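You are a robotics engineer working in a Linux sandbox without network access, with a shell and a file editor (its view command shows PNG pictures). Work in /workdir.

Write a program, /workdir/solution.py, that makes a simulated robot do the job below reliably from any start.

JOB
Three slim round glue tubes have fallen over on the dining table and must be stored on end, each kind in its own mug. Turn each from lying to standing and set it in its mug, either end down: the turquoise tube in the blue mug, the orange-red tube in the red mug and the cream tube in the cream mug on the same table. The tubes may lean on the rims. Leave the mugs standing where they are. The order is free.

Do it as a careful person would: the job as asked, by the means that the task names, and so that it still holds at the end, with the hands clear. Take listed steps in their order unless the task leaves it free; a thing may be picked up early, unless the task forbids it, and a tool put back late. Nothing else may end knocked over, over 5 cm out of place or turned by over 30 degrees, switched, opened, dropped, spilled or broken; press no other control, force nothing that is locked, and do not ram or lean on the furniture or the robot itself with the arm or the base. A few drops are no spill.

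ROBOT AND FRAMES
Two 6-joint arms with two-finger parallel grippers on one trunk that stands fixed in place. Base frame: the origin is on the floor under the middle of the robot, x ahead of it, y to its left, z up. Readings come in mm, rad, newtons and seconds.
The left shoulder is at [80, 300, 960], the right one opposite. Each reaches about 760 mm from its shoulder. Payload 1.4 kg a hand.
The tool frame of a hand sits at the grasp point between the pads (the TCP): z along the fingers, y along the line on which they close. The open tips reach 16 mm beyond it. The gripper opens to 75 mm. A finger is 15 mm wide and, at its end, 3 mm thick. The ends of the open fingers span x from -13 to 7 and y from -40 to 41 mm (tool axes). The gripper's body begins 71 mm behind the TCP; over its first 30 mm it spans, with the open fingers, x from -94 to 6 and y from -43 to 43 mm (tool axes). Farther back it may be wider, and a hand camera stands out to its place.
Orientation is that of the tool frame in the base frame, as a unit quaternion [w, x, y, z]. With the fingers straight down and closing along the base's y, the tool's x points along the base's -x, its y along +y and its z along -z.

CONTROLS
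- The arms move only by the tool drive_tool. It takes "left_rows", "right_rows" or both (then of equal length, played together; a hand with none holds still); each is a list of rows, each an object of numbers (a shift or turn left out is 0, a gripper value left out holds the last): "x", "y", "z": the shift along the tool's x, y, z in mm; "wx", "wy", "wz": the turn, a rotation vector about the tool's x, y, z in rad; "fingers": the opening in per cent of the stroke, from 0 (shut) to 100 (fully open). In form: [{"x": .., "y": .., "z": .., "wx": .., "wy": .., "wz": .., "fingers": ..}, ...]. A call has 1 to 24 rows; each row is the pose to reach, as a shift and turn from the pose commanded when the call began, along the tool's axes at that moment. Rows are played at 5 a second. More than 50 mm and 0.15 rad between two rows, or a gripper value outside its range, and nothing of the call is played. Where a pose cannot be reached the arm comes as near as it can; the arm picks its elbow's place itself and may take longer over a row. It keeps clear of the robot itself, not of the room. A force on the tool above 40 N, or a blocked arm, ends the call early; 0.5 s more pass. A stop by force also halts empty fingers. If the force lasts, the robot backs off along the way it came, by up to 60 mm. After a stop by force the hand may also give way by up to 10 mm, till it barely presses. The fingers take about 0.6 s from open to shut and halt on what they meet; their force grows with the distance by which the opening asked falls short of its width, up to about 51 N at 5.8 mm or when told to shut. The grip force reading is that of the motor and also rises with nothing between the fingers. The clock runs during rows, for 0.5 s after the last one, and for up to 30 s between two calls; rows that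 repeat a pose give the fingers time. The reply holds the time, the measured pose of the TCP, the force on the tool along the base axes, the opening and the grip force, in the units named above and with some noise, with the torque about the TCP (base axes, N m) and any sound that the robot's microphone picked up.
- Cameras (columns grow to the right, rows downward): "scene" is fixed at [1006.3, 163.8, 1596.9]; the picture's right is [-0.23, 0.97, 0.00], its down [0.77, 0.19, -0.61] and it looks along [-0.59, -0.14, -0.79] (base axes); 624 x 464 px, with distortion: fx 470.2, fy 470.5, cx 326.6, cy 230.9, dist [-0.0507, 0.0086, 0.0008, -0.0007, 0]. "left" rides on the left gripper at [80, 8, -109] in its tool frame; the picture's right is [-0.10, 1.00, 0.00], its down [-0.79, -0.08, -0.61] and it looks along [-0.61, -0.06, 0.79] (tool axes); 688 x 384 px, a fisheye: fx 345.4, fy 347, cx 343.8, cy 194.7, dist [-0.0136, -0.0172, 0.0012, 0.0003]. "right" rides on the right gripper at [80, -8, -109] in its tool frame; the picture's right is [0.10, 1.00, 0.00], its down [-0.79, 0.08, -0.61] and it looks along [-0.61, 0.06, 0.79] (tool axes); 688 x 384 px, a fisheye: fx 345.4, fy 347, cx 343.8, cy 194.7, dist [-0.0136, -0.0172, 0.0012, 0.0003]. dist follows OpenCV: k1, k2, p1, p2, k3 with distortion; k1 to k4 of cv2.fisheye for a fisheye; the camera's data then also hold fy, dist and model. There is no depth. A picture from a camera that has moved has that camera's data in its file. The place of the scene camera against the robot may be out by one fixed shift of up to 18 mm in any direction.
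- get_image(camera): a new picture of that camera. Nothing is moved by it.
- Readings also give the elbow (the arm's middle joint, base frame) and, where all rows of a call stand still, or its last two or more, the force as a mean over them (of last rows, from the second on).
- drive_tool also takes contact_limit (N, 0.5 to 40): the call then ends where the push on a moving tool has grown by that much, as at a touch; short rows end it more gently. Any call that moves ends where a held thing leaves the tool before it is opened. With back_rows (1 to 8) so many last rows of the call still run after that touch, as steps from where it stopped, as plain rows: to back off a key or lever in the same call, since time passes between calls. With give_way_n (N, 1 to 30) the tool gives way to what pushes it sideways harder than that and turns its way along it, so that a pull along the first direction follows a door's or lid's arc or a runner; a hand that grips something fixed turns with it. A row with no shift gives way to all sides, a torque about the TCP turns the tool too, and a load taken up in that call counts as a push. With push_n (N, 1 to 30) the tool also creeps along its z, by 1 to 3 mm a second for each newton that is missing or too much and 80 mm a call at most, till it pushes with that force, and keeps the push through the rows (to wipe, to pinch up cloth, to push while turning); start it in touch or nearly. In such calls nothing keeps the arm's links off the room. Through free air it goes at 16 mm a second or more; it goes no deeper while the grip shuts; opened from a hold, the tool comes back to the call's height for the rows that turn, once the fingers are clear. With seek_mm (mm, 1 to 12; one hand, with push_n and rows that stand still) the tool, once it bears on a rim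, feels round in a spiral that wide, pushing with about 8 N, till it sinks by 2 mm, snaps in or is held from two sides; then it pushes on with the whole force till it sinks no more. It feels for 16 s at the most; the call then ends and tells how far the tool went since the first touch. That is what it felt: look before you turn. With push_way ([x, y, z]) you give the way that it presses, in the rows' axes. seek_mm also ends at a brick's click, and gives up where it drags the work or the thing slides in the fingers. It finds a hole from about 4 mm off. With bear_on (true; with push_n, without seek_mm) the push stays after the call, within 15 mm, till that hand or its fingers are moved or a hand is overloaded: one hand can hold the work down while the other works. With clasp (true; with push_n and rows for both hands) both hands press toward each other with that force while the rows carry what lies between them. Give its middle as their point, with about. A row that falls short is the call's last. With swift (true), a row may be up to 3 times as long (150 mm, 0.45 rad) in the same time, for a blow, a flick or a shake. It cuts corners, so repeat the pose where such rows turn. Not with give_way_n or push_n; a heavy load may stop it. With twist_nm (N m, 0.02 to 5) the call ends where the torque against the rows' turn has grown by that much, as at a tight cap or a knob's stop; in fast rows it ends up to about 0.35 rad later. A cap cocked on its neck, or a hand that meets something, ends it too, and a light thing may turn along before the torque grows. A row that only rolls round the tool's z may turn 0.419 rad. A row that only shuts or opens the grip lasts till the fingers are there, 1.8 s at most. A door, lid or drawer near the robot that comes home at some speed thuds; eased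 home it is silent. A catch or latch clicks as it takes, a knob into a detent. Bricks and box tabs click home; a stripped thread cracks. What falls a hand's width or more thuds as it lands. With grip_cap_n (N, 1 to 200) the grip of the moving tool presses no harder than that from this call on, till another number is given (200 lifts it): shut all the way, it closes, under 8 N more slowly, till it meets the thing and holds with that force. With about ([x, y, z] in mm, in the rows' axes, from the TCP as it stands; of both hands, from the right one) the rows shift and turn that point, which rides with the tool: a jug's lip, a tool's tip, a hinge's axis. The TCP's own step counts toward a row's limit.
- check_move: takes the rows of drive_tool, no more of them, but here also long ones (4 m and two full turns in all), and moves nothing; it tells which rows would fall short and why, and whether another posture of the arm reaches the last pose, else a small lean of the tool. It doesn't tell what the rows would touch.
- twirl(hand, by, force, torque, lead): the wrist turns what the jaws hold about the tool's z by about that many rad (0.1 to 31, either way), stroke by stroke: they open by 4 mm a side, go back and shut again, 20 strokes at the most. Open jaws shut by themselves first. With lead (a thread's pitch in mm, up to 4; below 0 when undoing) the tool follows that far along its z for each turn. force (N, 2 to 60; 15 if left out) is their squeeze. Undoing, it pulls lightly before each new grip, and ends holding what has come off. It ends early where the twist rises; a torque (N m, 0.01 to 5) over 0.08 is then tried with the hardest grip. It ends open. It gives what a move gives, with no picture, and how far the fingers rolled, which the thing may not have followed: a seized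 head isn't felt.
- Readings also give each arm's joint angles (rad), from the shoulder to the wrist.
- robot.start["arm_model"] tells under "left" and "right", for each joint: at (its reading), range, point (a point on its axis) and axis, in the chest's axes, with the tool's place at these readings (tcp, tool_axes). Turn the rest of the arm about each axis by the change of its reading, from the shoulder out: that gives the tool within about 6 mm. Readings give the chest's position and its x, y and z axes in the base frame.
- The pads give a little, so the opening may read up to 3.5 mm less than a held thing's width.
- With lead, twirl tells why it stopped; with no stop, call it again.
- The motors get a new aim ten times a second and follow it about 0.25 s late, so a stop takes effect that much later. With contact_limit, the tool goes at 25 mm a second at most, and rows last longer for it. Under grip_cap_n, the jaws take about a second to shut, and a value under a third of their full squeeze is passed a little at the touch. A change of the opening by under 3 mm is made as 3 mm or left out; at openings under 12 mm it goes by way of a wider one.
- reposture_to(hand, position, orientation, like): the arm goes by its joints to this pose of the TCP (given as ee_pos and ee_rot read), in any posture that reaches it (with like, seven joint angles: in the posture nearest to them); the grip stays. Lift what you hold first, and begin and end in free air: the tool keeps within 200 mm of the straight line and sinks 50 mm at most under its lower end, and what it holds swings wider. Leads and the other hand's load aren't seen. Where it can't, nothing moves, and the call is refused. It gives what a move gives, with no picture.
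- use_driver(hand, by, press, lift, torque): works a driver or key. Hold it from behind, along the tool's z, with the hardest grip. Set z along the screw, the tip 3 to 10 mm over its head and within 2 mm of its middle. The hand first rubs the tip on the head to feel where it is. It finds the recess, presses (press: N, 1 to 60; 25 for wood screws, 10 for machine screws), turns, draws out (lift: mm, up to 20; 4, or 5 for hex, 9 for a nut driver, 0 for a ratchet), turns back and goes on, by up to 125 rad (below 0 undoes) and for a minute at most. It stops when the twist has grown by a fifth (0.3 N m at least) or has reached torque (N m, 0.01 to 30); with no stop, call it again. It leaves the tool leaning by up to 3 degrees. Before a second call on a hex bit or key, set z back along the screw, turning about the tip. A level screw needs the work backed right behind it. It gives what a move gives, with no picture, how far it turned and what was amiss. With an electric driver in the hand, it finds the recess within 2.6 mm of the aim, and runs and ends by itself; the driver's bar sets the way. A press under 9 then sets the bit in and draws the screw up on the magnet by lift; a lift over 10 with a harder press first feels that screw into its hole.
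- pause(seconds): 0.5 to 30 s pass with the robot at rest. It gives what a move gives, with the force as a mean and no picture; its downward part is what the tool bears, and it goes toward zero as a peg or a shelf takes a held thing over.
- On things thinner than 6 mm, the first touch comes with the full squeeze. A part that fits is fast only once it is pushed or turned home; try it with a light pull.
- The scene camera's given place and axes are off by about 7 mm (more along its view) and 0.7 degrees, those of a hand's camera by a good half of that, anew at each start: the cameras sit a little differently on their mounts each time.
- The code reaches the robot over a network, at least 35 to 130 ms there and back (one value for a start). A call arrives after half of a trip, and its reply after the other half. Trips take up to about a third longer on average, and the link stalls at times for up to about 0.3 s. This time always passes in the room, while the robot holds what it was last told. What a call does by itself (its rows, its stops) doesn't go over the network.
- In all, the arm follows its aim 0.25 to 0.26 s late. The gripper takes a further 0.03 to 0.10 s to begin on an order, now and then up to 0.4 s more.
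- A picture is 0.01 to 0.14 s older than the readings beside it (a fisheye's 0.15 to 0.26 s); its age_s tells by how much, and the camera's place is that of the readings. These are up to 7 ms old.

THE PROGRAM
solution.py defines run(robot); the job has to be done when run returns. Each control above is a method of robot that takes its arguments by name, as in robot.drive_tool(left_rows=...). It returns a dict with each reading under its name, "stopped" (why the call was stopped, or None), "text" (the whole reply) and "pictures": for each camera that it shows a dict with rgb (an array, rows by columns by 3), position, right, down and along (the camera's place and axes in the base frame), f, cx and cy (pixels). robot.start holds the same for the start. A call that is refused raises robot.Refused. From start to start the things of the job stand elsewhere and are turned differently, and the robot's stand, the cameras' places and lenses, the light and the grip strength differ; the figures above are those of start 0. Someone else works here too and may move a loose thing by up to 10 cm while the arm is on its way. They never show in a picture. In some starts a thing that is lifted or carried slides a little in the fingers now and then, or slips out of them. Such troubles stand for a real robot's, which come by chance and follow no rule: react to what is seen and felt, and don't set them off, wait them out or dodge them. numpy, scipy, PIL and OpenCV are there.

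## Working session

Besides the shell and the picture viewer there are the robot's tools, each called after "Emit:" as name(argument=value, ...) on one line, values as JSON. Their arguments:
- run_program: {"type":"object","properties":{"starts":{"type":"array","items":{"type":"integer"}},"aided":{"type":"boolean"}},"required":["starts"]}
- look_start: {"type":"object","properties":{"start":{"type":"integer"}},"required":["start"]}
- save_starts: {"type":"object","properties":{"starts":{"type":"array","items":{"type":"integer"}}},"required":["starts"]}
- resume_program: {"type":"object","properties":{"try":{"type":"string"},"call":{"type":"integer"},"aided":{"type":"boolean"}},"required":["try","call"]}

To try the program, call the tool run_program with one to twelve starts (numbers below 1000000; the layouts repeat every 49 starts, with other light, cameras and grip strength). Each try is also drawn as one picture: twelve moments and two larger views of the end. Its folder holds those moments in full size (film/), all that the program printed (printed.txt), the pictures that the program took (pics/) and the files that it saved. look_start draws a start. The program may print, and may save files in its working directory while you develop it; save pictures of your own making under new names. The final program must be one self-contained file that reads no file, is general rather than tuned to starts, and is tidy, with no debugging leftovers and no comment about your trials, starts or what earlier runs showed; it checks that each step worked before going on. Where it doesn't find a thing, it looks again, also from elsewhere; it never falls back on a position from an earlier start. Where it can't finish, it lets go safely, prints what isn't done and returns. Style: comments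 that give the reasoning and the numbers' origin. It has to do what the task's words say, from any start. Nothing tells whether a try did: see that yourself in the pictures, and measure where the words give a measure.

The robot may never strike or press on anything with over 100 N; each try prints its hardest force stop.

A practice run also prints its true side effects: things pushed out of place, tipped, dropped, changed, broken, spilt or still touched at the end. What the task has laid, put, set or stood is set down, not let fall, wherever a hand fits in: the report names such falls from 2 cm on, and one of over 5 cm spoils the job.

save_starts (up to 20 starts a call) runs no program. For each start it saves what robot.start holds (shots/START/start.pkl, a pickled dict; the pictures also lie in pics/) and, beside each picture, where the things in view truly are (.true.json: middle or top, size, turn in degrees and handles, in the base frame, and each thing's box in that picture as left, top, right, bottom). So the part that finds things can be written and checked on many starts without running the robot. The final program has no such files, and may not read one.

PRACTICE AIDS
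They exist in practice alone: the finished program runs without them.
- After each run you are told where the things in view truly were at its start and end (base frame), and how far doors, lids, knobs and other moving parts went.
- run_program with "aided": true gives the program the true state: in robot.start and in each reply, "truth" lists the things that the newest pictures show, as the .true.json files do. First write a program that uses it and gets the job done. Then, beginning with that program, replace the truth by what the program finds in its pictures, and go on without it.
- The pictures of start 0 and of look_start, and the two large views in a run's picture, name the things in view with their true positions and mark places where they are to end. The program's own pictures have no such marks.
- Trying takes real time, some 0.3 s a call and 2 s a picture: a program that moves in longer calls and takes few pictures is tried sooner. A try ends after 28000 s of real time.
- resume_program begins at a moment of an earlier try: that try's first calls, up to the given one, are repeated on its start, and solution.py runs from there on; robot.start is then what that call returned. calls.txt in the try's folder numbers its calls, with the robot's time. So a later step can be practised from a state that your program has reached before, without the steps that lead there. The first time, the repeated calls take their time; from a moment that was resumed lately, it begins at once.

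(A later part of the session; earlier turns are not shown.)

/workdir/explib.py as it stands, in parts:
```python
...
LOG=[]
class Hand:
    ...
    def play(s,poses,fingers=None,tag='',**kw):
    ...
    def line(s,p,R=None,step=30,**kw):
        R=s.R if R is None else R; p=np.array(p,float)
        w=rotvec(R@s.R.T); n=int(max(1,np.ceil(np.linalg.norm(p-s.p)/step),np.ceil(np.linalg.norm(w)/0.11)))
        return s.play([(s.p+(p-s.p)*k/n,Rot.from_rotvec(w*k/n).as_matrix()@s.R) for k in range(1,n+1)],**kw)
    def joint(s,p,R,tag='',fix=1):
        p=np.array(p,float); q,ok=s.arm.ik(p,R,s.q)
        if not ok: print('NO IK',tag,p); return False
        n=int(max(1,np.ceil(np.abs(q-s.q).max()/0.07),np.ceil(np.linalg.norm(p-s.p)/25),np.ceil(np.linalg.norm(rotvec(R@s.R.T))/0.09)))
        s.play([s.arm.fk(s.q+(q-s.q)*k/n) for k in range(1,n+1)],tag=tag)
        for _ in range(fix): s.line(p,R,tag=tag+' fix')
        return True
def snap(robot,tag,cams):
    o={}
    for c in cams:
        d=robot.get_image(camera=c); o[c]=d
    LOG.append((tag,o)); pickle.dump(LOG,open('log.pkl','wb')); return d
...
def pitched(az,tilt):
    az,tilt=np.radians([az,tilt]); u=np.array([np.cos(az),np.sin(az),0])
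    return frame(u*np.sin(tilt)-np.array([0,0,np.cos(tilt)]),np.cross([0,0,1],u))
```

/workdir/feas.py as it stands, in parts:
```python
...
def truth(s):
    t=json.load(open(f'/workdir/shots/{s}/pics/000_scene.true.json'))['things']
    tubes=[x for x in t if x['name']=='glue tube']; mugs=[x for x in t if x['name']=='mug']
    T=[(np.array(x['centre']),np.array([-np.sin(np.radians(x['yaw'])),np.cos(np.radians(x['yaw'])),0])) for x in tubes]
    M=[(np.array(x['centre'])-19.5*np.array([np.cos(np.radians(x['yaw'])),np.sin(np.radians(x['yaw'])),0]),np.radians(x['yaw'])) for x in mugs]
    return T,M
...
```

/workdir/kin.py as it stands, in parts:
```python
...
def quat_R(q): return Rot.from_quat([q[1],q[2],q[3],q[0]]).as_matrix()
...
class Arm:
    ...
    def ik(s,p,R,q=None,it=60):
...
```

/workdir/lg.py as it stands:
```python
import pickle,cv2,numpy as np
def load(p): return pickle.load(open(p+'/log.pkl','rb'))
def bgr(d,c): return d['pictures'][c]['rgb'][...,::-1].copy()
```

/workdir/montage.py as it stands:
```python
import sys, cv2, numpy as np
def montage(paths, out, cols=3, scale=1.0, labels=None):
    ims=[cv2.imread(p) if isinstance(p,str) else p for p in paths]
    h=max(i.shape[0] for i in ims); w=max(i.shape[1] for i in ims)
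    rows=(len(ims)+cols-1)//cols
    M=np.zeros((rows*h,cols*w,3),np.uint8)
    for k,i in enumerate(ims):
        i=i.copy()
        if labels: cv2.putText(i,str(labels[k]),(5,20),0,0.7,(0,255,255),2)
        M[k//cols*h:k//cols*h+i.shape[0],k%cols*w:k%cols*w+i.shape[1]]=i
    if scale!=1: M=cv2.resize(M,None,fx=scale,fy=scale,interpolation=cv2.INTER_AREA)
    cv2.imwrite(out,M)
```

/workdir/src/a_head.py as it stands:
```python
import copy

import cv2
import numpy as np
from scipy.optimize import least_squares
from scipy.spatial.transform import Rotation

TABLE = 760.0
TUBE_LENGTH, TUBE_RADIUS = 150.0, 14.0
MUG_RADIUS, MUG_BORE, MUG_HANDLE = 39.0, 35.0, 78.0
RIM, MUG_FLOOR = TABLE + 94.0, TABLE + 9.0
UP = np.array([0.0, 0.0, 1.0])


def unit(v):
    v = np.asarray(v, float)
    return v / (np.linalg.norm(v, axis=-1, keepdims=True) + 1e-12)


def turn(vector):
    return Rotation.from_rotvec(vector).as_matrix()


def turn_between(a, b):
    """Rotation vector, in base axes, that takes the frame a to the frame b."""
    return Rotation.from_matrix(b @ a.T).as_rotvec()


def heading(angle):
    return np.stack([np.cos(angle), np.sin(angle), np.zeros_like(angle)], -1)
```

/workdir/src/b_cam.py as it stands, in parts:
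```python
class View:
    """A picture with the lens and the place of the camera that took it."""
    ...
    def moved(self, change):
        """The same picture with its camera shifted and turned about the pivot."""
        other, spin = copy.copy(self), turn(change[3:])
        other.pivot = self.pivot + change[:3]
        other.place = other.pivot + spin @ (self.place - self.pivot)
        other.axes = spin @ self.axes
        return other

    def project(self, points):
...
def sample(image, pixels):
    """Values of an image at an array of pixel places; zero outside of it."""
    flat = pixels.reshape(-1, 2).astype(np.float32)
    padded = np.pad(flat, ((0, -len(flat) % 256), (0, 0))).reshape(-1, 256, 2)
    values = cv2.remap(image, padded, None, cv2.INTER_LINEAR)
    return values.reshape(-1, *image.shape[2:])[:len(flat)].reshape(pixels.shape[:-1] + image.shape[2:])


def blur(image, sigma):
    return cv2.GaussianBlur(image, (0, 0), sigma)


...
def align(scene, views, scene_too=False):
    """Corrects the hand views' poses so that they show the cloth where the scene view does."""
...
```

```bash
cd /workdir; python3 -c "
from lg import *
L=load('runs/005_start3'); d=L[0][1]['left']; print(d.keys(), d['text'])
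p=pickle.load(open('shots/3/start.pkl','rb'))
from kin import *
for s in (0,1,2,3,4,5):
  p=pickle.load(open(f'shots/{s}/start.pkl','rb'))
  for c in ('left','right'):
    R=quat_R(p[c+'_ee_rot']); k=p['pictures'][c]; print(s,c,((k['position']-p[c+'_ee_pos'])@R).round(1),(k['along']@R).round(3),k['f'],k['dist'])
"
```

```text
dict_keys(['stopped', 'text', 'taken', 'truth', 'pictures']) taken
0 left [  81.1    8.2 -108.9] [-0.609 -0.06   0.791] 345.4 [-0.0136 -0.0172  0.0012  0.0003]
0 right [  80.9   -8.2 -109.2] [-0.609  0.058  0.791] 345.4 [-0.0136 -0.0172  0.0012  0.0003]
1 left [  81.5    8.1 -109. ] [-0.609 -0.061  0.791] 345.4 [-0.0136 -0.0172  0.0012  0.0003]
1 right [  80.4   -9.  -109.4] [-0.608  0.061  0.792] 345.4 [-0.0136 -0.0172  0.0012  0.0003]
2 left [  79.5    7.3 -109.2] [-0.609 -0.06   0.791] 345.4 [-0.0136 -0.0172  0.0012  0.0003]
2 right [  79.1   -7.4 -109.3] [-0.609  0.061  0.791] 345.4 [-0.0136 -0.0172  0.0012  0.0003]
3 left [  80.2    8.4 -109.1] [-0.61 -0.06  0.79] 345.4 [-0.0136 -0.0172  0.0012  0.0003]
3 right [  80.9   -7.5 -109.4] [-0.61   0.059  0.79 ] 345.4 [-0.0136 -0.0172  0.0012  0.0003]
4 left [  80.4    6.8 -108.8] [-0.61  -0.059  0.791] 345.4 [-0.0136 -0.0172  0.0012  0.0003]
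4 right [  79.6   -8.5 -109.2] [-0.609  0.061  0.791] 345.4 [-0.0136 -0.0172  0.0012  0.0003]
5 left [  79.4    7.2 -109.2] [-0.608 -0.062  0.792] 345.4 [-0.0136 -0.0172  0.0012  0.0003]
5 right [  79.2   -7.8 -109.6] [-0.606  0.059  0.793] 345.4 [-0.0136 -0.0172  0.0012  0.0003]
```

```bash
cd /workdir; cat > t_reg.py <<'E'
exec(open('src/a_head.py').read()+open('src/b_cam.py').read())
from lg import *
import time
np.set_printoptions(precision=1,suppress=True,linewidth=200)
def mk(d,c):
    v=View(d['pictures'][c]); v.clear=np.ones(v.rgb.shape[:2],np.float32); v.d=d; v.c=c
    if c!='scene':
        g=1 if c=='left' else -1
        M=np.array([[-0.10*g,1,0],[-0.79,-0.08*g,-0.61],[-0.61,-0.06*g,0.79]])
        v.pivot=v.place-v.axes@M@[80,8*g,-109]
    return v
if __name__=='__main__':
  for s in (3,4,5):
    L=load(f'runs/005_start{s}')
    sc=mk(L[0][1]['scene'],'scene')
    vs=[(k,mk(o[c],c)) for k,o in L[:10] for c in ('left','right') if c in o]
    t=time.time(); top,rest,n=align(sc,[v for k,v in vs[:3]],True); print('t',time.time()-t,n)
    print('scene',top.place-sc.place,np.degrees(turn_between(sc.axes,top.axes)))
    for k,v in vs:
        t=time.time(); _,(r,),n=align(top,[v])
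        print(k,v.c,n,r.pivot-v.pivot,np.degrees(turn_between(v.axes,r.axes)),'%.2f'%(time.time()-t))
E
python3 t_reg.py
```

```text
t 3.21213960647583 [91, 101, 111]
scene [  1.  -11.9  10.3] [-0.3 -0.4  0.7]
home left [98] [ 1.6  1.3 -0.2] [ 0.5  3.2 -0.3] 1.08
home right [100] [-1.3  1.3 -5.8] [ 1.7  0.5 -2.7] 1.02
over right [112] [-0.2 -0.4 -4.8] [ 1.1  0.8 -2.7] 1.08
pre right [95] [-0.7  1.3 -5.5] [ 0.4  0.6 -2.8] 0.87
near right [133] [ 0.3  1.1 -4.4] [ 0.6  0.7 -2.7] 0.91
touch right [98] [ 0.3  0.4 -5.7] [ 0.6  0.7 -2.7] 0.95
shut right [106] [ 0.2  0.7 -6.3] [ 0.6  0.7 -2.7] 0.94
lift right [105] [ -1.3   0.9 -10.5] [ 0.4  0.9 -2.7] 0.94
p right [98] [-1.8  2.1 -6. ] [ 1.6  1.1 -2.1] 1.05
p left [87] [ 1.4  1.2 -7.4] [1.1 3.3 0.4] 0.91
p right [97] [ 2.4  2.  -4.4] [ 2.2  1.7 -0.7] 0.92
p left [91] [ 2.   0.8 -6.5] [1.2 3.3 0.4] 0.91
p right [0] [0. 0. 0.] [0. 0. 0.] 0.06
t 2.8482110500335693 [79, 93, 107]
scene [ 2.  -5.7 11.1] [-0.4 -0.6  0.4]
home left [88] [ 1.  -3.8  3.5] [-2.6 -3.4 -1. ] 0.93
home right [90] [-0.5  2.2 -4.2] [ 0.9 -0.1 -0.9] 0.90
over right [117] [-0.7  2.7 -4.6] [ 0.4  0.1 -0.6] 0.98
pre right [91] [ 0.6  2.9 -5.1] [ 0.4 -0.2 -0.8] 0.88
near right [129] [ 0.7  2.9 -4.1] [ 0.4 -0.2 -0.8] 0.89
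touch right [92] [ 0.5  2.5 -4.5] [ 0.2 -0.2 -0.8] 1.11
shut right [100] [ 0.5  2.9 -5.1] [ 0.3 -0.2 -0.9] 1.16
lift right [99] [ 0.8  2.5 -6.3] [ 0.3 -0.3 -0.9] 1.18
p right [111] [-1.7  4.6 -5.3] [ 0.8  0.2 -0.6] 1.11
p left [0] [0. 0. 0.] [0. 0. 0.] 0.55
p right [75] [ 0.2  3.1 -3.3] [0.7 0.8 0.2] 1.04
p left [0] [0. 0. 0.] [0. 0. 0.] 0.52
p right [0] [0. 0. 0.] [0. 0. 0.] 0.08
t 3.561507225036621 [112, 94, 83]
scene [6.6 9.4 2.6] [ 0.4 -0.5 -0.2]
home left [113] [ 2.8 -3.9 -5.3] [ 2.3 -1.3  1.3] 1.20
home right [93] [-1.6  0.9 -0.6] [ 1.3 -4.1  5.6] 1.29
over right [88] [-2.4  1.3  2.5] [ 1.9 -3.4  5.2] 1.31
pre right [100] [-1.2  2.1  1.4] [ 2.9 -4.   5.1] 1.17
near right [82] [-1.4  1.9  2.7] [ 2.9 -3.9  5.1] 0.89
touch right [111] [-1.1  1.3  2.8] [ 2.9 -3.7  5.1] 1.19
shut right [131] [-0.3  1.1  2. ] [ 3.1 -3.9  5.2] 1.24
lift right [118] [-0.4  1.6 -0.2] [ 3.1 -3.9  5.1] 1.27
p right [109] [-2.7  2.   1.2] [ 0.9 -3.8  5.6] 1.31
p left [135] [-0.2 -2.8 -5.2] [ 1.6 -0.9  2.2] 1.35
p right [50] [-6.6  0.9  5. ] [-2.4 -4.1  4.6] 0.90
p left [136] [ 0.2 -2.2 -5. ] [ 1.6 -0.9  2.1] 1.36
p right [0] [0. 0. 0.] [0. 0. 0.] 0.08
```

```bash
cd /workdir; cat > t_cal.py <<'E'
from t_reg import *
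from feas import truth
out={}
for s in range(49):
    d=pickle.load(open(f'shots/{s}/start.pkl','rb'))
    sc=mk(d,'scene'); top,rest,n=align(sc,[mk(d,'left'),mk(d,'right')],True)
    out[s]=(np.r_[top.place-sc.place,turn_between(sc.axes,top.axes)],[np.r_[r.pivot-mk(d,c).pivot,turn_between(mk(d,c).axes,r.axes)] for r,c in zip(rest,('left','right'))],n)
    if s<12: print(s,n,out[s][0][:3],np.degrees(out[s][0][3:]),[(x[:3],np.degrees(x[3:])) for x in out[s][1]])
pickle.dump(out,open('cal.pkl','wb'))
A=np.array([x for s in out for x,n in zip(out[s][1],out[s][2]) if n>0]); print(A[:,:3].std(0),np.degrees(A[:,3:]).std(0),np.degrees(np.linalg.norm(A[:,3:],axis=1)).max(), [ (s,out[s][2]) for s in out if min(out[s][2])<30])
E
python3 t_cal.py | sed 's/array//g'
cat > t_col.py <<'E'
from t_reg import *
from feas import truth
from montage import montage
cal=pickle.load(open('cal.pkl','rb'))
ims=[]
for s in range(0,48,2):
    d=pickle.load(open(f'shots/{s}/start.pkl','rb')); v=mk(d,'scene').moved(cal[s][0]); T,M=truth(s)
    row=[]
    for c in (T[2][0],M[2][0]+[0,0,15]):
        u=v.project(c); row.append(cv2.resize(cv2.getRectSubPix(v.rgb[...,::-1].copy(),(90,90),tuple(map(float,u))),None,fx=2.2,fy=2.2,interpolation=cv2.INTER_CUBIC))
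    ims.append(np.hstack(row))
montage(ims,'v/a.png',4)
E
python3 t_col.py
```

```text
0 [98, 60] [-2.9 -3.2  7.1] [ 0.2 -0.   0. ] [(([ 0.1,  0.5, -6.3]), ([0.7, 2.8, 1.1])), (([ 0.4,  0.1, -1.4]), ([ 1.3, -1.1, -1.3]))]
1 [68, 61] [ 4.7 -5.7  0.3] [-0.6  0.4 -0. ] [(([ 0.9, -2.5, -2.8]), ([-3. ,  0.2,  4.7])), (([-1.7,  3.5,  2.2]), ([2.6, 0.9, 0.8]))]
2 [82, 70] [-1.7  7.9  8.8] [-0.7  0.8 -0.3] [(([ 1.2, -2.5, -2.4]), ([ 1. , -4.8,  1.1])), (([-0.9,  1.1, -4.1]), ([-0.1,  1.7,  5.1]))]
3 [83, 85] [ -1.4 -11.4   8. ] [-0.4 -0.4  0.7] [(([ 2. ,  0.7, -1. ]), ([ 0.4,  3.2, -0.3])), (([-1.8,  1.3, -6.7]), ([ 1.7,  0.4, -2.7]))]
4 [82, 67] [-1.9 -4.7 12.5] [-0.4 -0.7  0.4] [(([ 1.6, -3. ,  3.9]), ([-2.9, -3.8, -1. ])), (([-1.2,  3.9, -5.4]), ([ 1. , -0.1, -0.8]))]
5 [70, 93] [5.2 8.9 4.3] [ 0.5 -0.5 -0.1] [(([ 1.3, -3.6, -5.3]), ([ 2.1, -1.3,  1.4])), (([-2.2,  2. ,  0.9]), ([ 1.3, -4.2,  5.6]))]
6 [66, 65] [ 4.5  2.8 -3.1] [-0.   0.3 -0.4] [(([-2.4, -0.7,  4. ]), ([ 0.1, -1.9,  2. ])), (([ 1.6,  0.2, -4.6]), ([ 3.2,  1.5, -2.9]))]
7 [90, 40] [-5.6  5.2  9.7] [-0.  -0.5 -0.1] [(([ 1.7, -0.9, -1.9]), ([ 1.5, -3.3,  2.2])), (([-0.8,  0. , -2.2]), ([ 1.1, -3.3, -1. ]))]
8 [100, 79] [-4.  -4.9  3.3] [-0.2 -0.3  0.1] [(([ 2. , -0.3, -2.4]), ([-0.5,  1.1,  0.7])), (([-1.3,  1.1, -0.6]), ([0. , 0.8, 1.5]))]
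9 [107, 67] [-10.2  -7.6   1.4] [0.3 0.  0.3] [(([ 1.1, -0.5, -1.1]), ([ 0.5,  2.3, -0.9])), (([0.7, 1.9, 3.8]), ([ 2.4, -1.4, -0.2]))]
10 [65, 95] [-12.1  -4.7   1.9] [-1.  -0.  -0.8] [(([-3.3, -1.2,  5.9]), ([ 0.2, -1.6, -1.5])), (([5.4, 2. , 0.3]), ([ 3. , -1.3,  3.1]))]
11 [64, 44] [1.9 7.  4.5] [ 0.  -0.3 -0.3] [(([-1.9, -2. , -5.1]), ([ 0.1,  0.4, -0.3])), (([1.5, 0.8, 0.2]), ([-0.7,  0.8, -0.3]))]
[2.1 1.9 3.2] [1.3 2.4 2.2] 7.096862810960299 []
```

View /workdir/v/a.png

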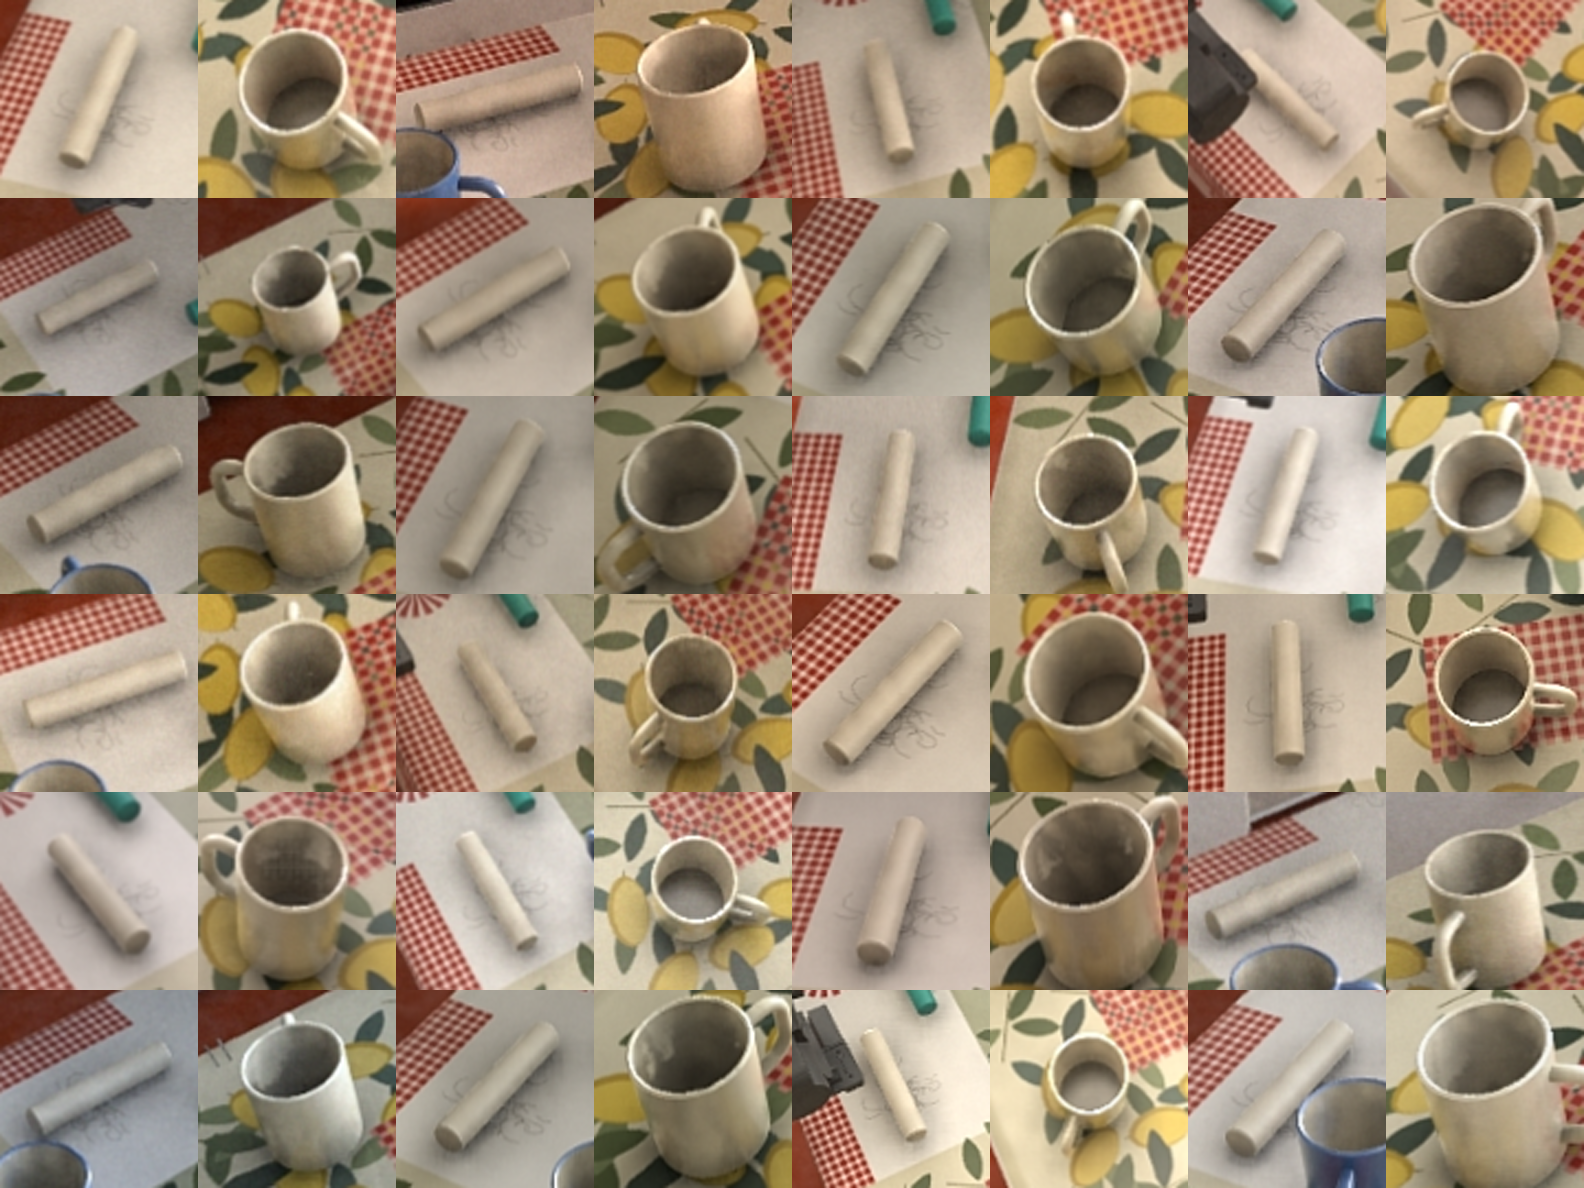

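```bash
cd /workdir; cat > t_col.py <<'E'
from t_reg import *
from feas import truth
np.set_printoptions(precision=2,suppress=True,linewidth=200)
cal=pickle.load(open('cal.pkl','rb'))
S={}
img=np.full((900,1300,3),30,np.uint8)
def plot(f,col):
    for a,b in f[:,1:]: cv2.circle(img,(int(450+a*450),int(650-b*450)),1,col,-1)
for s in range(49):
    d=pickle.load(open(f'shots/{s}/start.pkl','rb')); v=mk(d,'scene').moved(cal[s][0]); T,M=truth(s)
    rgb=blur(v.rgb.astype(np.float32),0.7)
    m=sample(rgb,v.project(MAP[::3,::3])).reshape(-1,3); m=m[(m.min(1)>0)&(m.max(1)<252)]
    lo,hi=np.percentile(m[:,2],[85,97]); w=np.median(m[(m[:,2]>=lo)&(m[:,2]<=hi)],0)
    lg=np.log(rgb/w+0.06); F=np.dstack([lg.mean(-1),lg[...,0]-lg[...,1],lg[...,1]-lg[...,2]]).astype(np.float32)
    for k in range(3):
        c,u=T[k]; n=unit(np.cross(u,c-v.place))
        P=c+np.linspace(-60,60,9)[:,None,None]*u+np.linspace(-7,7,3)[None,:,None]*n
        S.setdefault(('tube',k),[]).append(sample(F,v.project(P)).reshape(-1,3))
        c=M[k][0]; a=np.arctan2(*(v.place-c)[1::-1])
        P=c*[1,1,0]+39*heading(a+np.linspace(-1,1,7))[:,None]+np.linspace(790,840,4)[None,:,None]*UP
        S.setdefault(('mug',k),[]).append(sample(F,v.project(P)).reshape(-1,3))
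        P=c*[1,1,0]+RIM*UP+np.array([8,16,24])[:,None,None]*heading(np.linspace(0,6,9))[None]
        S.setdefault(('in',k),[]).append(sample(F,v.project(P)).reshape(-1,3))
    if s!=33:
        P=T[1][0]*[1,1,0]+TABLE*UP+np.random.uniform([-20,-280,0],[600,450,0],(500,3))
        f=sample(F,v.project(P)); plot(f,(128,128,128))
        P=T[2][0]*[1,1,0]+TABLE*UP+np.random.uniform([-100,40,0],[70,70,0],(30,3))
        S.setdefault(('white',0),[]).append(sample(F,v.project(P)))
cols={('tube',0):(200,255,0),('tube',1):(0,128,255),('tube',2):(0,255,255),('mug',0):(255,80,0),('mug',1):(0,0,255),('mug',2):(255,0,255),('white',0):(255,255,255)}
for k in sorted(S):
    A=np.concatenate(S[k]); med=np.array([np.median(x,0) for x in S[k]])
    print(k,'pix 10/50/90',*np.percentile(A,[10,50,90],axis=0),'| per start min/max',med.min(0),med.max(0))
    if k in cols: plot(A[::3],cols[k])
cv2.imwrite('v/a.png',img)
E
python3 t_col.py
```

```text
('in', 0) pix 10/50/90 [-1.08  0.02  0.05] [-0.79  0.05  0.11] [-0.49  0.07  0.17] | per start min/max [-1.13  0.02  0.05] [-0.39  0.09  0.19]
('in', 1) pix 10/50/90 [-1.09  0.04  0.08] [-0.81  0.06  0.13] [-0.56  0.1   0.17] | per start min/max [-1.17  0.02  0.07] [-0.47  0.14  0.18]
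('in', 2) pix 10/50/90 [-1.12  0.02  0.05] [-0.78  0.05  0.11] [-0.33  0.08  0.16] | per start min/max [-1.12  0.01 -0.  ] [-0.29  0.09  0.2 ]
('mug', 0) pix 10/50/90 [-1.   -0.2  -0.29] [-0.71 -0.05 -0.15] [-0.39  0.12  0.03] | per start min/max [-1.04 -0.15 -0.31] [-0.43  0.13  0.02]
('mug', 1) pix 10/50/90 [-1.27  0.23  0.13] [-0.98  0.51  0.25] [-0.59  0.68  0.53] | per start min/max [-1.23  0.35  0.11] [-0.62  0.65  0.49]
('mug', 2) pix 10/50/90 [-0.66  0.02  0.06] [-0.34  0.06  0.16] [0.07 0.1  0.3 ] | per start min/max [-0.64  0.02  0.09] [-0.06  0.16  0.32]
('tube', 0) pix 10/50/90 [-0.76 -0.74 -0.02] [-0.53 -0.66  0.01] [-0.36 -0.57  0.05] | per start min/max [-0.76 -0.77 -0.04] [-0.35 -0.59  0.06]
('tube', 1) pix 10/50/90 [-0.88  0.64  0.13] [-0.62  0.73  0.21] [-0.41  0.8   0.28] | per start min/max [-0.88  0.62  0.14] [-0.3   0.8   0.27]
('tube', 2) pix 10/50/90 [-0.21  0.   -0.01] [0.01 0.01 0.03] [0.14 0.03 0.07] | per start min/max [-0.22 -0.   -0.02] [0.17 0.04 0.08]
('white', 0) pix 10/50/90 [-0.34 -0.02 -0.06] [ 0.02 -0.01 -0.01] [0.15 0.01 0.02] | per start min/max [-0.45 -0.02 -0.06] [0.16 0.02 0.02]
```

View /workdir/v/a.png

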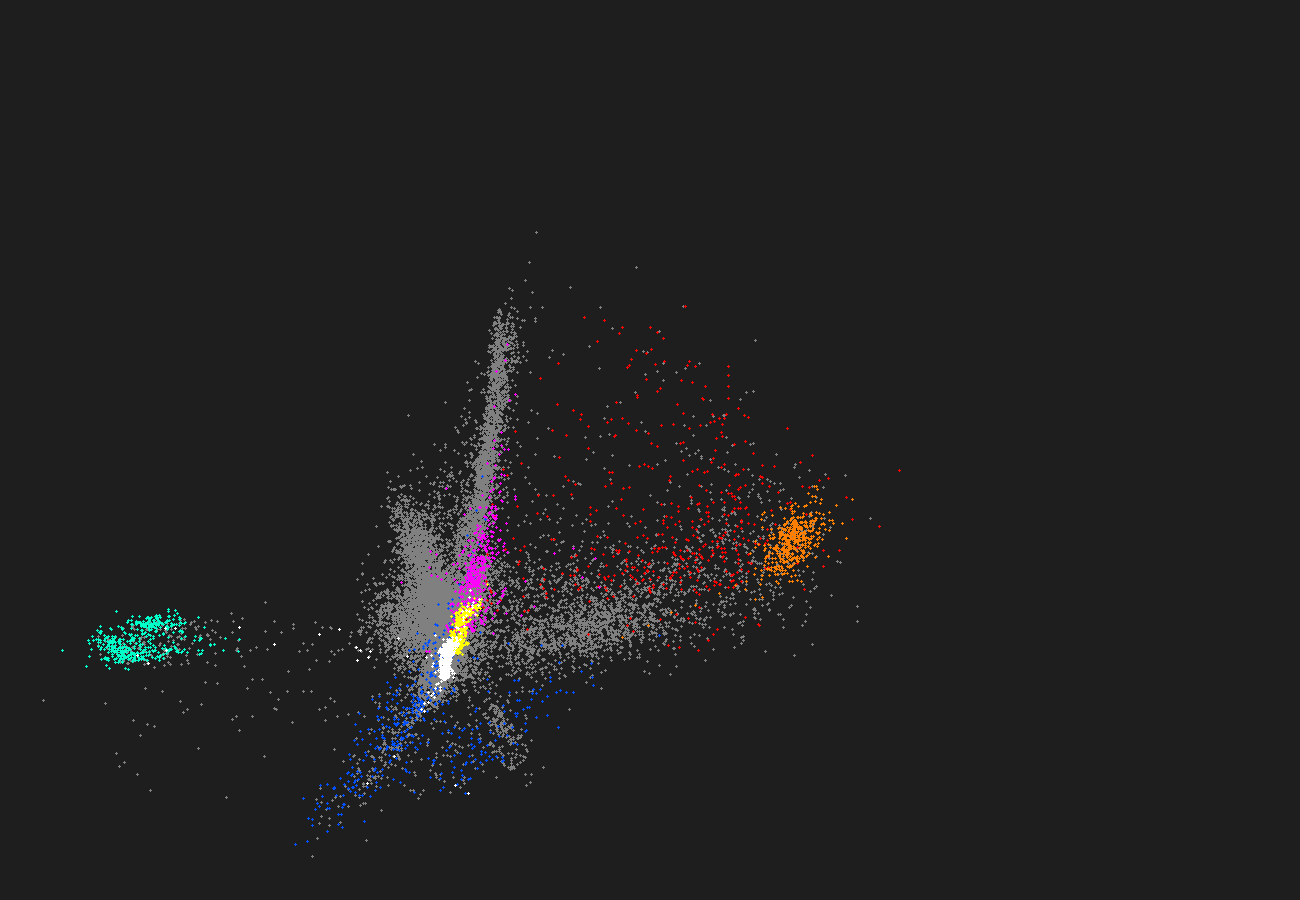

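```bash
cd /workdir; cat > e2.py <<'E'
def run(robot):
    H=Hand(robot,'right'); L=Hand(robot,'left')
    H.joint([400,-300,1000],pitched(0,0)); L.joint([400,300,1000],pitched(0,0))
    snap(robot,'home',['scene','right','left'])
    L.joint([470,230,960],pitched(-20,0)); robot.pause(seconds=0.5)
    snap(robot,'mug',['left'])
    H.joint([520,-60,960],pitched(25,10)); robot.pause(seconds=0.5)
    snap(robot,'mug',['right'])
    H.joint([560,-150,980],pitched(0,90),'side'); L.joint([450,100,1120],pitched(-90,40),'L'); robot.pause(seconds=0.5)
    snap(robot,'side',['left','scene']); LOG[-1][1]['r']=robot.pause(seconds=0.5)
    H.joint([400,-150,900],pitched(0,0),'side'); L.joint([430,120,1100],pitched(-90,40),'L'); robot.pause(seconds=0.5)
    snap(robot,'side',['left','scene']); LOG[-1][1]['r']=robot.pause(seconds=0.5)
    H.joint([420,-150,900],pitched(90,0),'side'); robot.pause(seconds=0.5)
    snap(robot,'side',['left','scene']); LOG[-1][1]['r']=robot.pause(seconds=0.5)
    H.play([(H.p,H.R)]*4,fingers=35); 
    snap(robot,'side',['left','right','scene']); LOG[-1][1]['r']=robot.pause(seconds=0.5)
    pickle.dump(LOG,open('log.pkl','wb'))
E
cat kin.py explib.py e2.py > solution.py
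```

```text
(no output)
```

Emit:
run_program(starts=[11])

```text
start 11: the program ran to its end; ended at 41 s after 36 calls; force stops 0; side effects: none; picture: runs/006_start11/film.png
truly, at the start (base frame, mm): glue tube middle [325.0, -70.0, 774.0], turned -90.0 degrees; mug middle [577.0, 36.0, 807.0], turned -145.0 degrees; glue tube middle [295.0, 50.0, 774.0], turned -90.0 degrees; mug middle [456.0, 211.0, 807.0], turned 39.0 degrees; glue tube middle [475.0, -150.0, 774.0], turned -90.0 degrees; mug middle [709.0, -156.0, 807.0], turned -118.0 degrees; mobile phone middle [460.0, 420.0, 765.0], turned -140.0 degrees
truly, at the end (base frame, mm): glue tube middle [325.0, -70.0, 774.0], turned -90.0 degrees; mug middle [577.0, 36.0, 807.0], turned -145.0 degrees; glue tube middle [295.0, 50.0, 774.0], turned -90.0 degrees; mug middle [456.0, 211.0, 807.0], turned 39.0 degrees; glue tube middle [475.0, -150.0, 774.0], turned -90.0 degrees; mug middle [709.0, -156.0, 807.0], turned -118.0 degrees; mobile phone middle [460.0, 420.0, 765.0], turned -140.0 degrees
 fix t 2.7 at [ 401.1 -300.6  997.6] err [ 1.1 -0.6 -2.4] rot [-0.2  0.3  0.1] F [5.5, -1.1, 2.3] open 75.0 0.1 stop  q [0.0, 0.46, 1.18, 1.5, 1.57, -0.0]
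 fix t 5.5 at [ 400.3  300.1 1002. ] err [0.3 0.1 2. ] rot [ 0.1 -0.  -0.1] F [-1.8, -1.1, -3.4] open 75.0 0.0 stop  q [0.0, 0.46, 1.18, 1.51, 1.57, 0.0]
NO IK  [470. 230. 960.]
NO IK  [520. -60. 960.]
side t 16.4 at [ 562.3 -148.9  981.6] err [2.3 1.1 1.6] rot [ 0.2 -0.8  0.2] F [2.3, 0.6, 0.3] open 75.0 0.2 stop  q [0.42, 0.39, 2.23, -1.07, 1.99, -0.0]
side fix t 17.1 at [ 559.8 -150.2  980.8] err [-0.2 -0.2  0.8] rot [ 0.1 -0.3 -0.1] F [5.7, 2.0, -3.7] open 75.0 0.0 stop  q [0.42, 0.38, 2.24, -1.05, 2.0, -0.0]
NO IK L [ 450.  100. 1120.]
side t 26.8 at [ 400.  -150.5  900. ] err [ 0.  -0.5  0. ] rot [0.3 0.2 0.2] F [1.6, -0.3, 0.5] open 75.0 0.0 stop  q [0.37, 0.57, 1.4, 1.17, 1.56, 0.36]
side fix t 27.6 at [ 400.  -150.1  899.9] err [ 0.  -0.1 -0.1] rot [0.3 0.2 0.1] F [-1.7, -0.2, 0.8] open 75.0 0.1 stop  q [0.37, 0.57, 1.4, 1.17, 1.57, 0.37]
NO IK L [ 430.  120. 1100.]
side t 34.8 at [ 421.3 -149.4  898. ] err [ 1.3  0.6 -2. ] rot [-0.3  0.3 -0.8] F [0.1, 0.5, -0.2] open 75.0 0.1 stop  q [0.49, 0.58, 1.41, 1.16, 1.57, -1.06]
side fix t 35.5 at [ 420.4 -150.8  896.8] err [ 0.4 -0.8 -3.2] rot [-0.2  0.4  0.2] F [6.9, 4.7, 0.2] open 75.0 0.1 stop  q [0.49, 0.57, 1.42, 1.16, 1.57, -1.08]
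```

```bash
cd /workdir; cat > e2.py <<'E'
def run(robot):
    H=Hand(robot,'right'); L=Hand(robot,'left')
    H.joint([400,-300,980],pitched(0,0)); L.joint([400,300,980],pitched(0,0))
    snap(robot,'home',['scene','right','left'])
    L.joint([440,230,930],pitched(-10,0)); robot.pause(seconds=0.5)
    snap(robot,'mug',['left'])
    H.joint([530,-30,930],pitched(30,18)); robot.pause(seconds=0.5)
    snap(robot,'mug',['right'])
    H.joint([450,-200,960],pitched(10,18))
    H.joint([590,-200,930],pitched(0,90),'side'); L.joint([450,60,1000],pitched(-90,20),'L'); robot.pause(seconds=0.5)
    snap(robot,'side',['left','scene']); LOG[-1][1]['r']=robot.pause(seconds=0.5)
    H.joint([400,-200,850],pitched(0,0),'side'); L.joint([430,60,960],pitched(-90,30),'L'); robot.pause(seconds=0.5)
    snap(robot,'side',['left','scene']); LOG[-1][1]['r']=robot.pause(seconds=0.5)
    H.joint([420,-200,850],pitched(90,0),'side'); robot.pause(seconds=0.5)
    snap(robot,'side',['left','scene']); LOG[-1][1]['r']=robot.pause(seconds=0.5)
    H.play([(H.p,H.R)]*4,fingers=35); 
    snap(robot,'side',['left','right','scene']); LOG[-1][1]['r']=robot.pause(seconds=0.5)
    pickle.dump(LOG,open('log.pkl','wb'))
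E
cat kin.py explib.py e2.py > solution.py
python3 - <<'E'
exec(open('/workdir/kin.py').read()+open('/workdir/explib.py').read())
d=pickle.load(open('/workdir/shots/11/start.pkl','rb')); H=Arm(d,'right');L=Arm(d,'left')
for a,p,R in [(L,[440,230,930],pitched(-10,0)),(H,[530,-30,930],pitched(30,18)),(H,[450,-200,960],pitched(10,18)),(H,[590,-200,930],pitched(0,90)),(L,[450,60,1000],pitched(-90,20)),(L,[430,60,960],pitched(-90,30)),(H,[420,-200,850],pitched(90,0))]:
    q,ok=a.ik(np.array(p,float),R); print(q.round(2).tolist(),ok)
E
```

```text
[0.18, 0.64, 1.17, 1.33, 1.57, 0.01] True
[0.52, 1.23, 0.26, 1.48, 1.57, -0.0] False
[0.25, 0.38, 1.44, 1.01, 1.59, 0.07] True
[0.27, 0.57, 2.22, -1.21, 1.84, -0.0] True
[0.52, 0.76, 0.67, 1.53, 1.27, -1.02] True
[0.48, 0.5, 1.29, 1.09, 1.11, -1.02] True
[0.38, 0.54, 1.67, 0.94, 1.57, -1.19] True
```

Emit:
run_program(starts=[11], aided=true)

```text
start 11: the program ran to its end; ended at 52 s after 44 calls; force stops 0; side effects: none; picture: runs/007_start11/film.png
truly, at the start (base frame, mm): glue tube middle [325.0, -70.0, 774.0], turned -90.0 degrees; mug middle [577.0, 36.0, 807.0], turned -145.0 degrees; glue tube middle [295.0, 50.0, 774.0], turned -90.0 degrees; mug middle [456.0, 211.0, 807.0], turned 39.0 degrees; glue tube middle [475.0, -150.0, 774.0], turned -90.0 degrees; mug middle [709.0, -156.0, 807.0], turned -118.0 degrees; mobile phone middle [460.0, 420.0, 765.0], turned -140.0 degrees
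truly, at the end (base frame, mm): glue tube middle [325.0, -70.0, 774.0], turned -90.0 degrees; mug middle [577.0, 36.0, 807.0], turned -145.0 degrees; glue tube middle [295.0, 50.0, 774.0], turned -90.0 degrees; mug middle [456.0, 211.0, 807.0], turned 39.0 degrees; glue tube middle [475.0, -150.0, 774.0], turned -90.0 degrees; mug middle [709.0, -156.0, 807.0], turned -118.0 degrees; mobile phone middle [460.0, 420.0, 765.0], turned -140.0 degrees
 fix t 2.5 at [ 401.4 -300.5  978.3] err [ 1.4 -0.5 -1.7] rot [-0.2  0.2  0.1] F [4.1, -0.1, 0.5] open 75.0 0.1 stop  q [0.0, 0.45, 1.28, 1.42, 1.57, 0.0]
 fix t 5.0 at [399.8 299.2 980.4] err [-0.2 -0.8  0.4] rot [ 0.  -0.1 -0. ] F [6.2, 0.3, 0.6] open 75.0 0.1 stop  q [0.0, 0.44, 1.29, 1.42, 1.57, 0.0]
 fix t 7.3 at [440.  229.7 930.9] err [ 0.  -0.3  0.9] rot [ 0.2 -0.   0. ] F [-8.6, 1.9, -2.7] open 75.0 0.0 stop  q [0.18, 0.64, 1.17, 1.33, 1.57, 0.01]
NO IK  [530. -30. 930.]
 fix t 12.1 at [ 448.8 -200.3  963. ] err [-1.2 -0.3  3. ] rot [ 0.  -0.7 -0.1] F [-6.7, -1.3, -2.6] open 75.0 0.1 stop  q [0.26, 0.36, 1.45, 1.0, 1.6, 0.08]
side t 19.6 at [ 590.4 -200.8  928.8] err [ 0.4 -0.8 -1.2] rot [-0.4  0.3 -0.2] F [1.4, -0.7, 3.7] open 75.0 0.0 stop  q [0.27, 0.57, 2.22, -1.21, 1.85, -0.0]
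side fix t 20.3 at [ 589.9 -200.9  930.1] err [-0.1 -0.9  0.1] rot [-0.2 -0.2 -0.2] F [0.7, -0.6, 1.3] open 75.0 0.2 stop  q [0.27, 0.57, 2.22, -1.22, 1.84, -0.0]
L t 24.1 at [450.6  62.9 995.3] err [ 0.6  2.9 -4.7] rot [ 0.4 -0.   0.2] F [-2.9, 2.1, -1.6] open 75.0 0.0 stop  q [0.52, 0.75, 0.72, 1.5, 1.28, -1.02]
L fix t 24.8 at [ 451.1   59.4 1003.8] err [ 1.1 -0.6  3.8] rot [-0.2 -0.7  0. ] F [-9.2, 4.8, -4.4] open 75.0 0.0 stop  q [0.52, 0.76, 0.66, 1.53, 1.27, -1.02]
side t 34.5 at [ 399.7 -198.4  850.4] err [-0.3  1.6  0.4] rot [0.1 0.  0.1] F [-0.6, -0.1, 0.7] open 75.0 0.0 stop  q [0.26, 0.57, 1.62, 0.96, 1.57, 0.26]
side fix t 35.3 at [ 399.9 -198.8  850.2] err [-0.1  1.2  0.2] rot [ 0.1 -0.   0.1] F [-1.8, -1.3, 0.3] open 75.0 0.1 stop  q [0.26, 0.57, 1.62, 0.96, 1.57, 0.26]
L t 37.6 at [428.5  55.1 953.7] err [-1.5 -4.9 -6.3] rot [ 0.5  1.  -0.6] F [8.1, -3.4, 1.5] open 75.0 0.0 stop  q [0.5, 0.52, 1.27, 1.1, 1.11, -1.02]
L fix t 38.6 at [431.4  60.2 959.7] err [ 1.4  0.2 -0.3] rot [-0.1  0.1  0.1] F [8.8, -4.4, 2.7] open 75.0 0.1 stop  q [0.48, 0.5, 1.28, 1.09, 1.11, -1.02]
side t 45.5 at [ 421.8 -202.4  844.4] err [ 1.8 -2.4 -5.6] rot [ 0.1  0.7 -0.8] F [3.5, 1.6, -1.2] open 75.0 0.0 stop  q [0.37, 0.56, 1.66, 0.94, 1.57, -1.19]
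side fix t 46.3 at [ 419.7 -199.7  850.1] err [-0.3  0.3  0.1] rot [ 0.2  0.  -0.2] F [3.9, 1.3, -0.7] open 75.0 0.1 stop  q [0.38, 0.53, 1.67, 0.94, 1.57, -1.19]
```

```bash
cd /workdir; cat > t_shape.py <<'E'
from t_reg import *
from montage import montage
from kin import quat_R
L=load('runs/007_start11')
sc=mk(L[0][1]['scene'],'scene'); top,rest,n=align(sc,[mk(L[0][1][c],c) for c in('left','right')],True)
ims=[]
for k,o in L:
    if k!='side': continue
    _,(v,),n=align(top,[mk(o['left'],'left')]); r=o['r']; p=np.array(r['right_ee_pos']); R=quat_R(r['right_ee_rot'])
    # resample on tool plane facing the camera
    look=R.T@(v.place-p); ax=0 if abs(look[1])>abs(look[0]) else 1
    A,B=np.meshgrid(np.arange(-170,130,.5),np.arange(-330,50,.5))
    P=np.zeros(A.shape+(3,)); P[...,ax]=A+(0 if ax==0 else 20); P[...,2]=B
    if ax==1: P[...,0]=-43
    im=sample(v.rgb,v.project(p+P@R.T))[...,::-1].copy(); im=(255*(im/255.)**0.6).astype(np.uint8)
    off=0 if ax==0 else 20
    for a in range(-150,130,50): x=int((a-off+170)*2); cv2.line(im,(x,0),(x,760),(0,255,255),1); cv2.putText(im,str(a),(x+2,12),0,.45,(0,255,255))
    for b in range(-300,50,50): y=(b+330)*2; cv2.line(im,(0,y),(600,y),(0,255,255),1); cv2.putText(im,str(b),(2,y-2),0,.45,(0,255,255))
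    ims.append(im); print(n,look)
montage(ims[:3],'v/a.png',3)
montage([bgr(L[1][1]['left'],'left'),bgr(L[-1][1]['right'],'right'),bgr(L[-1][1]['left'],'left'),bgr(L[-3][1]['left'],'left')],'v/b.png',2)
E
python3 t_shape.py
```

```text
[71] [-145.7  369.  -133.9]
[56] [ -37.9  378.6 -157.3]
[59] [-380.4  -17.8 -157.4]
[60] [-379.5  -20.8 -159.4]
```

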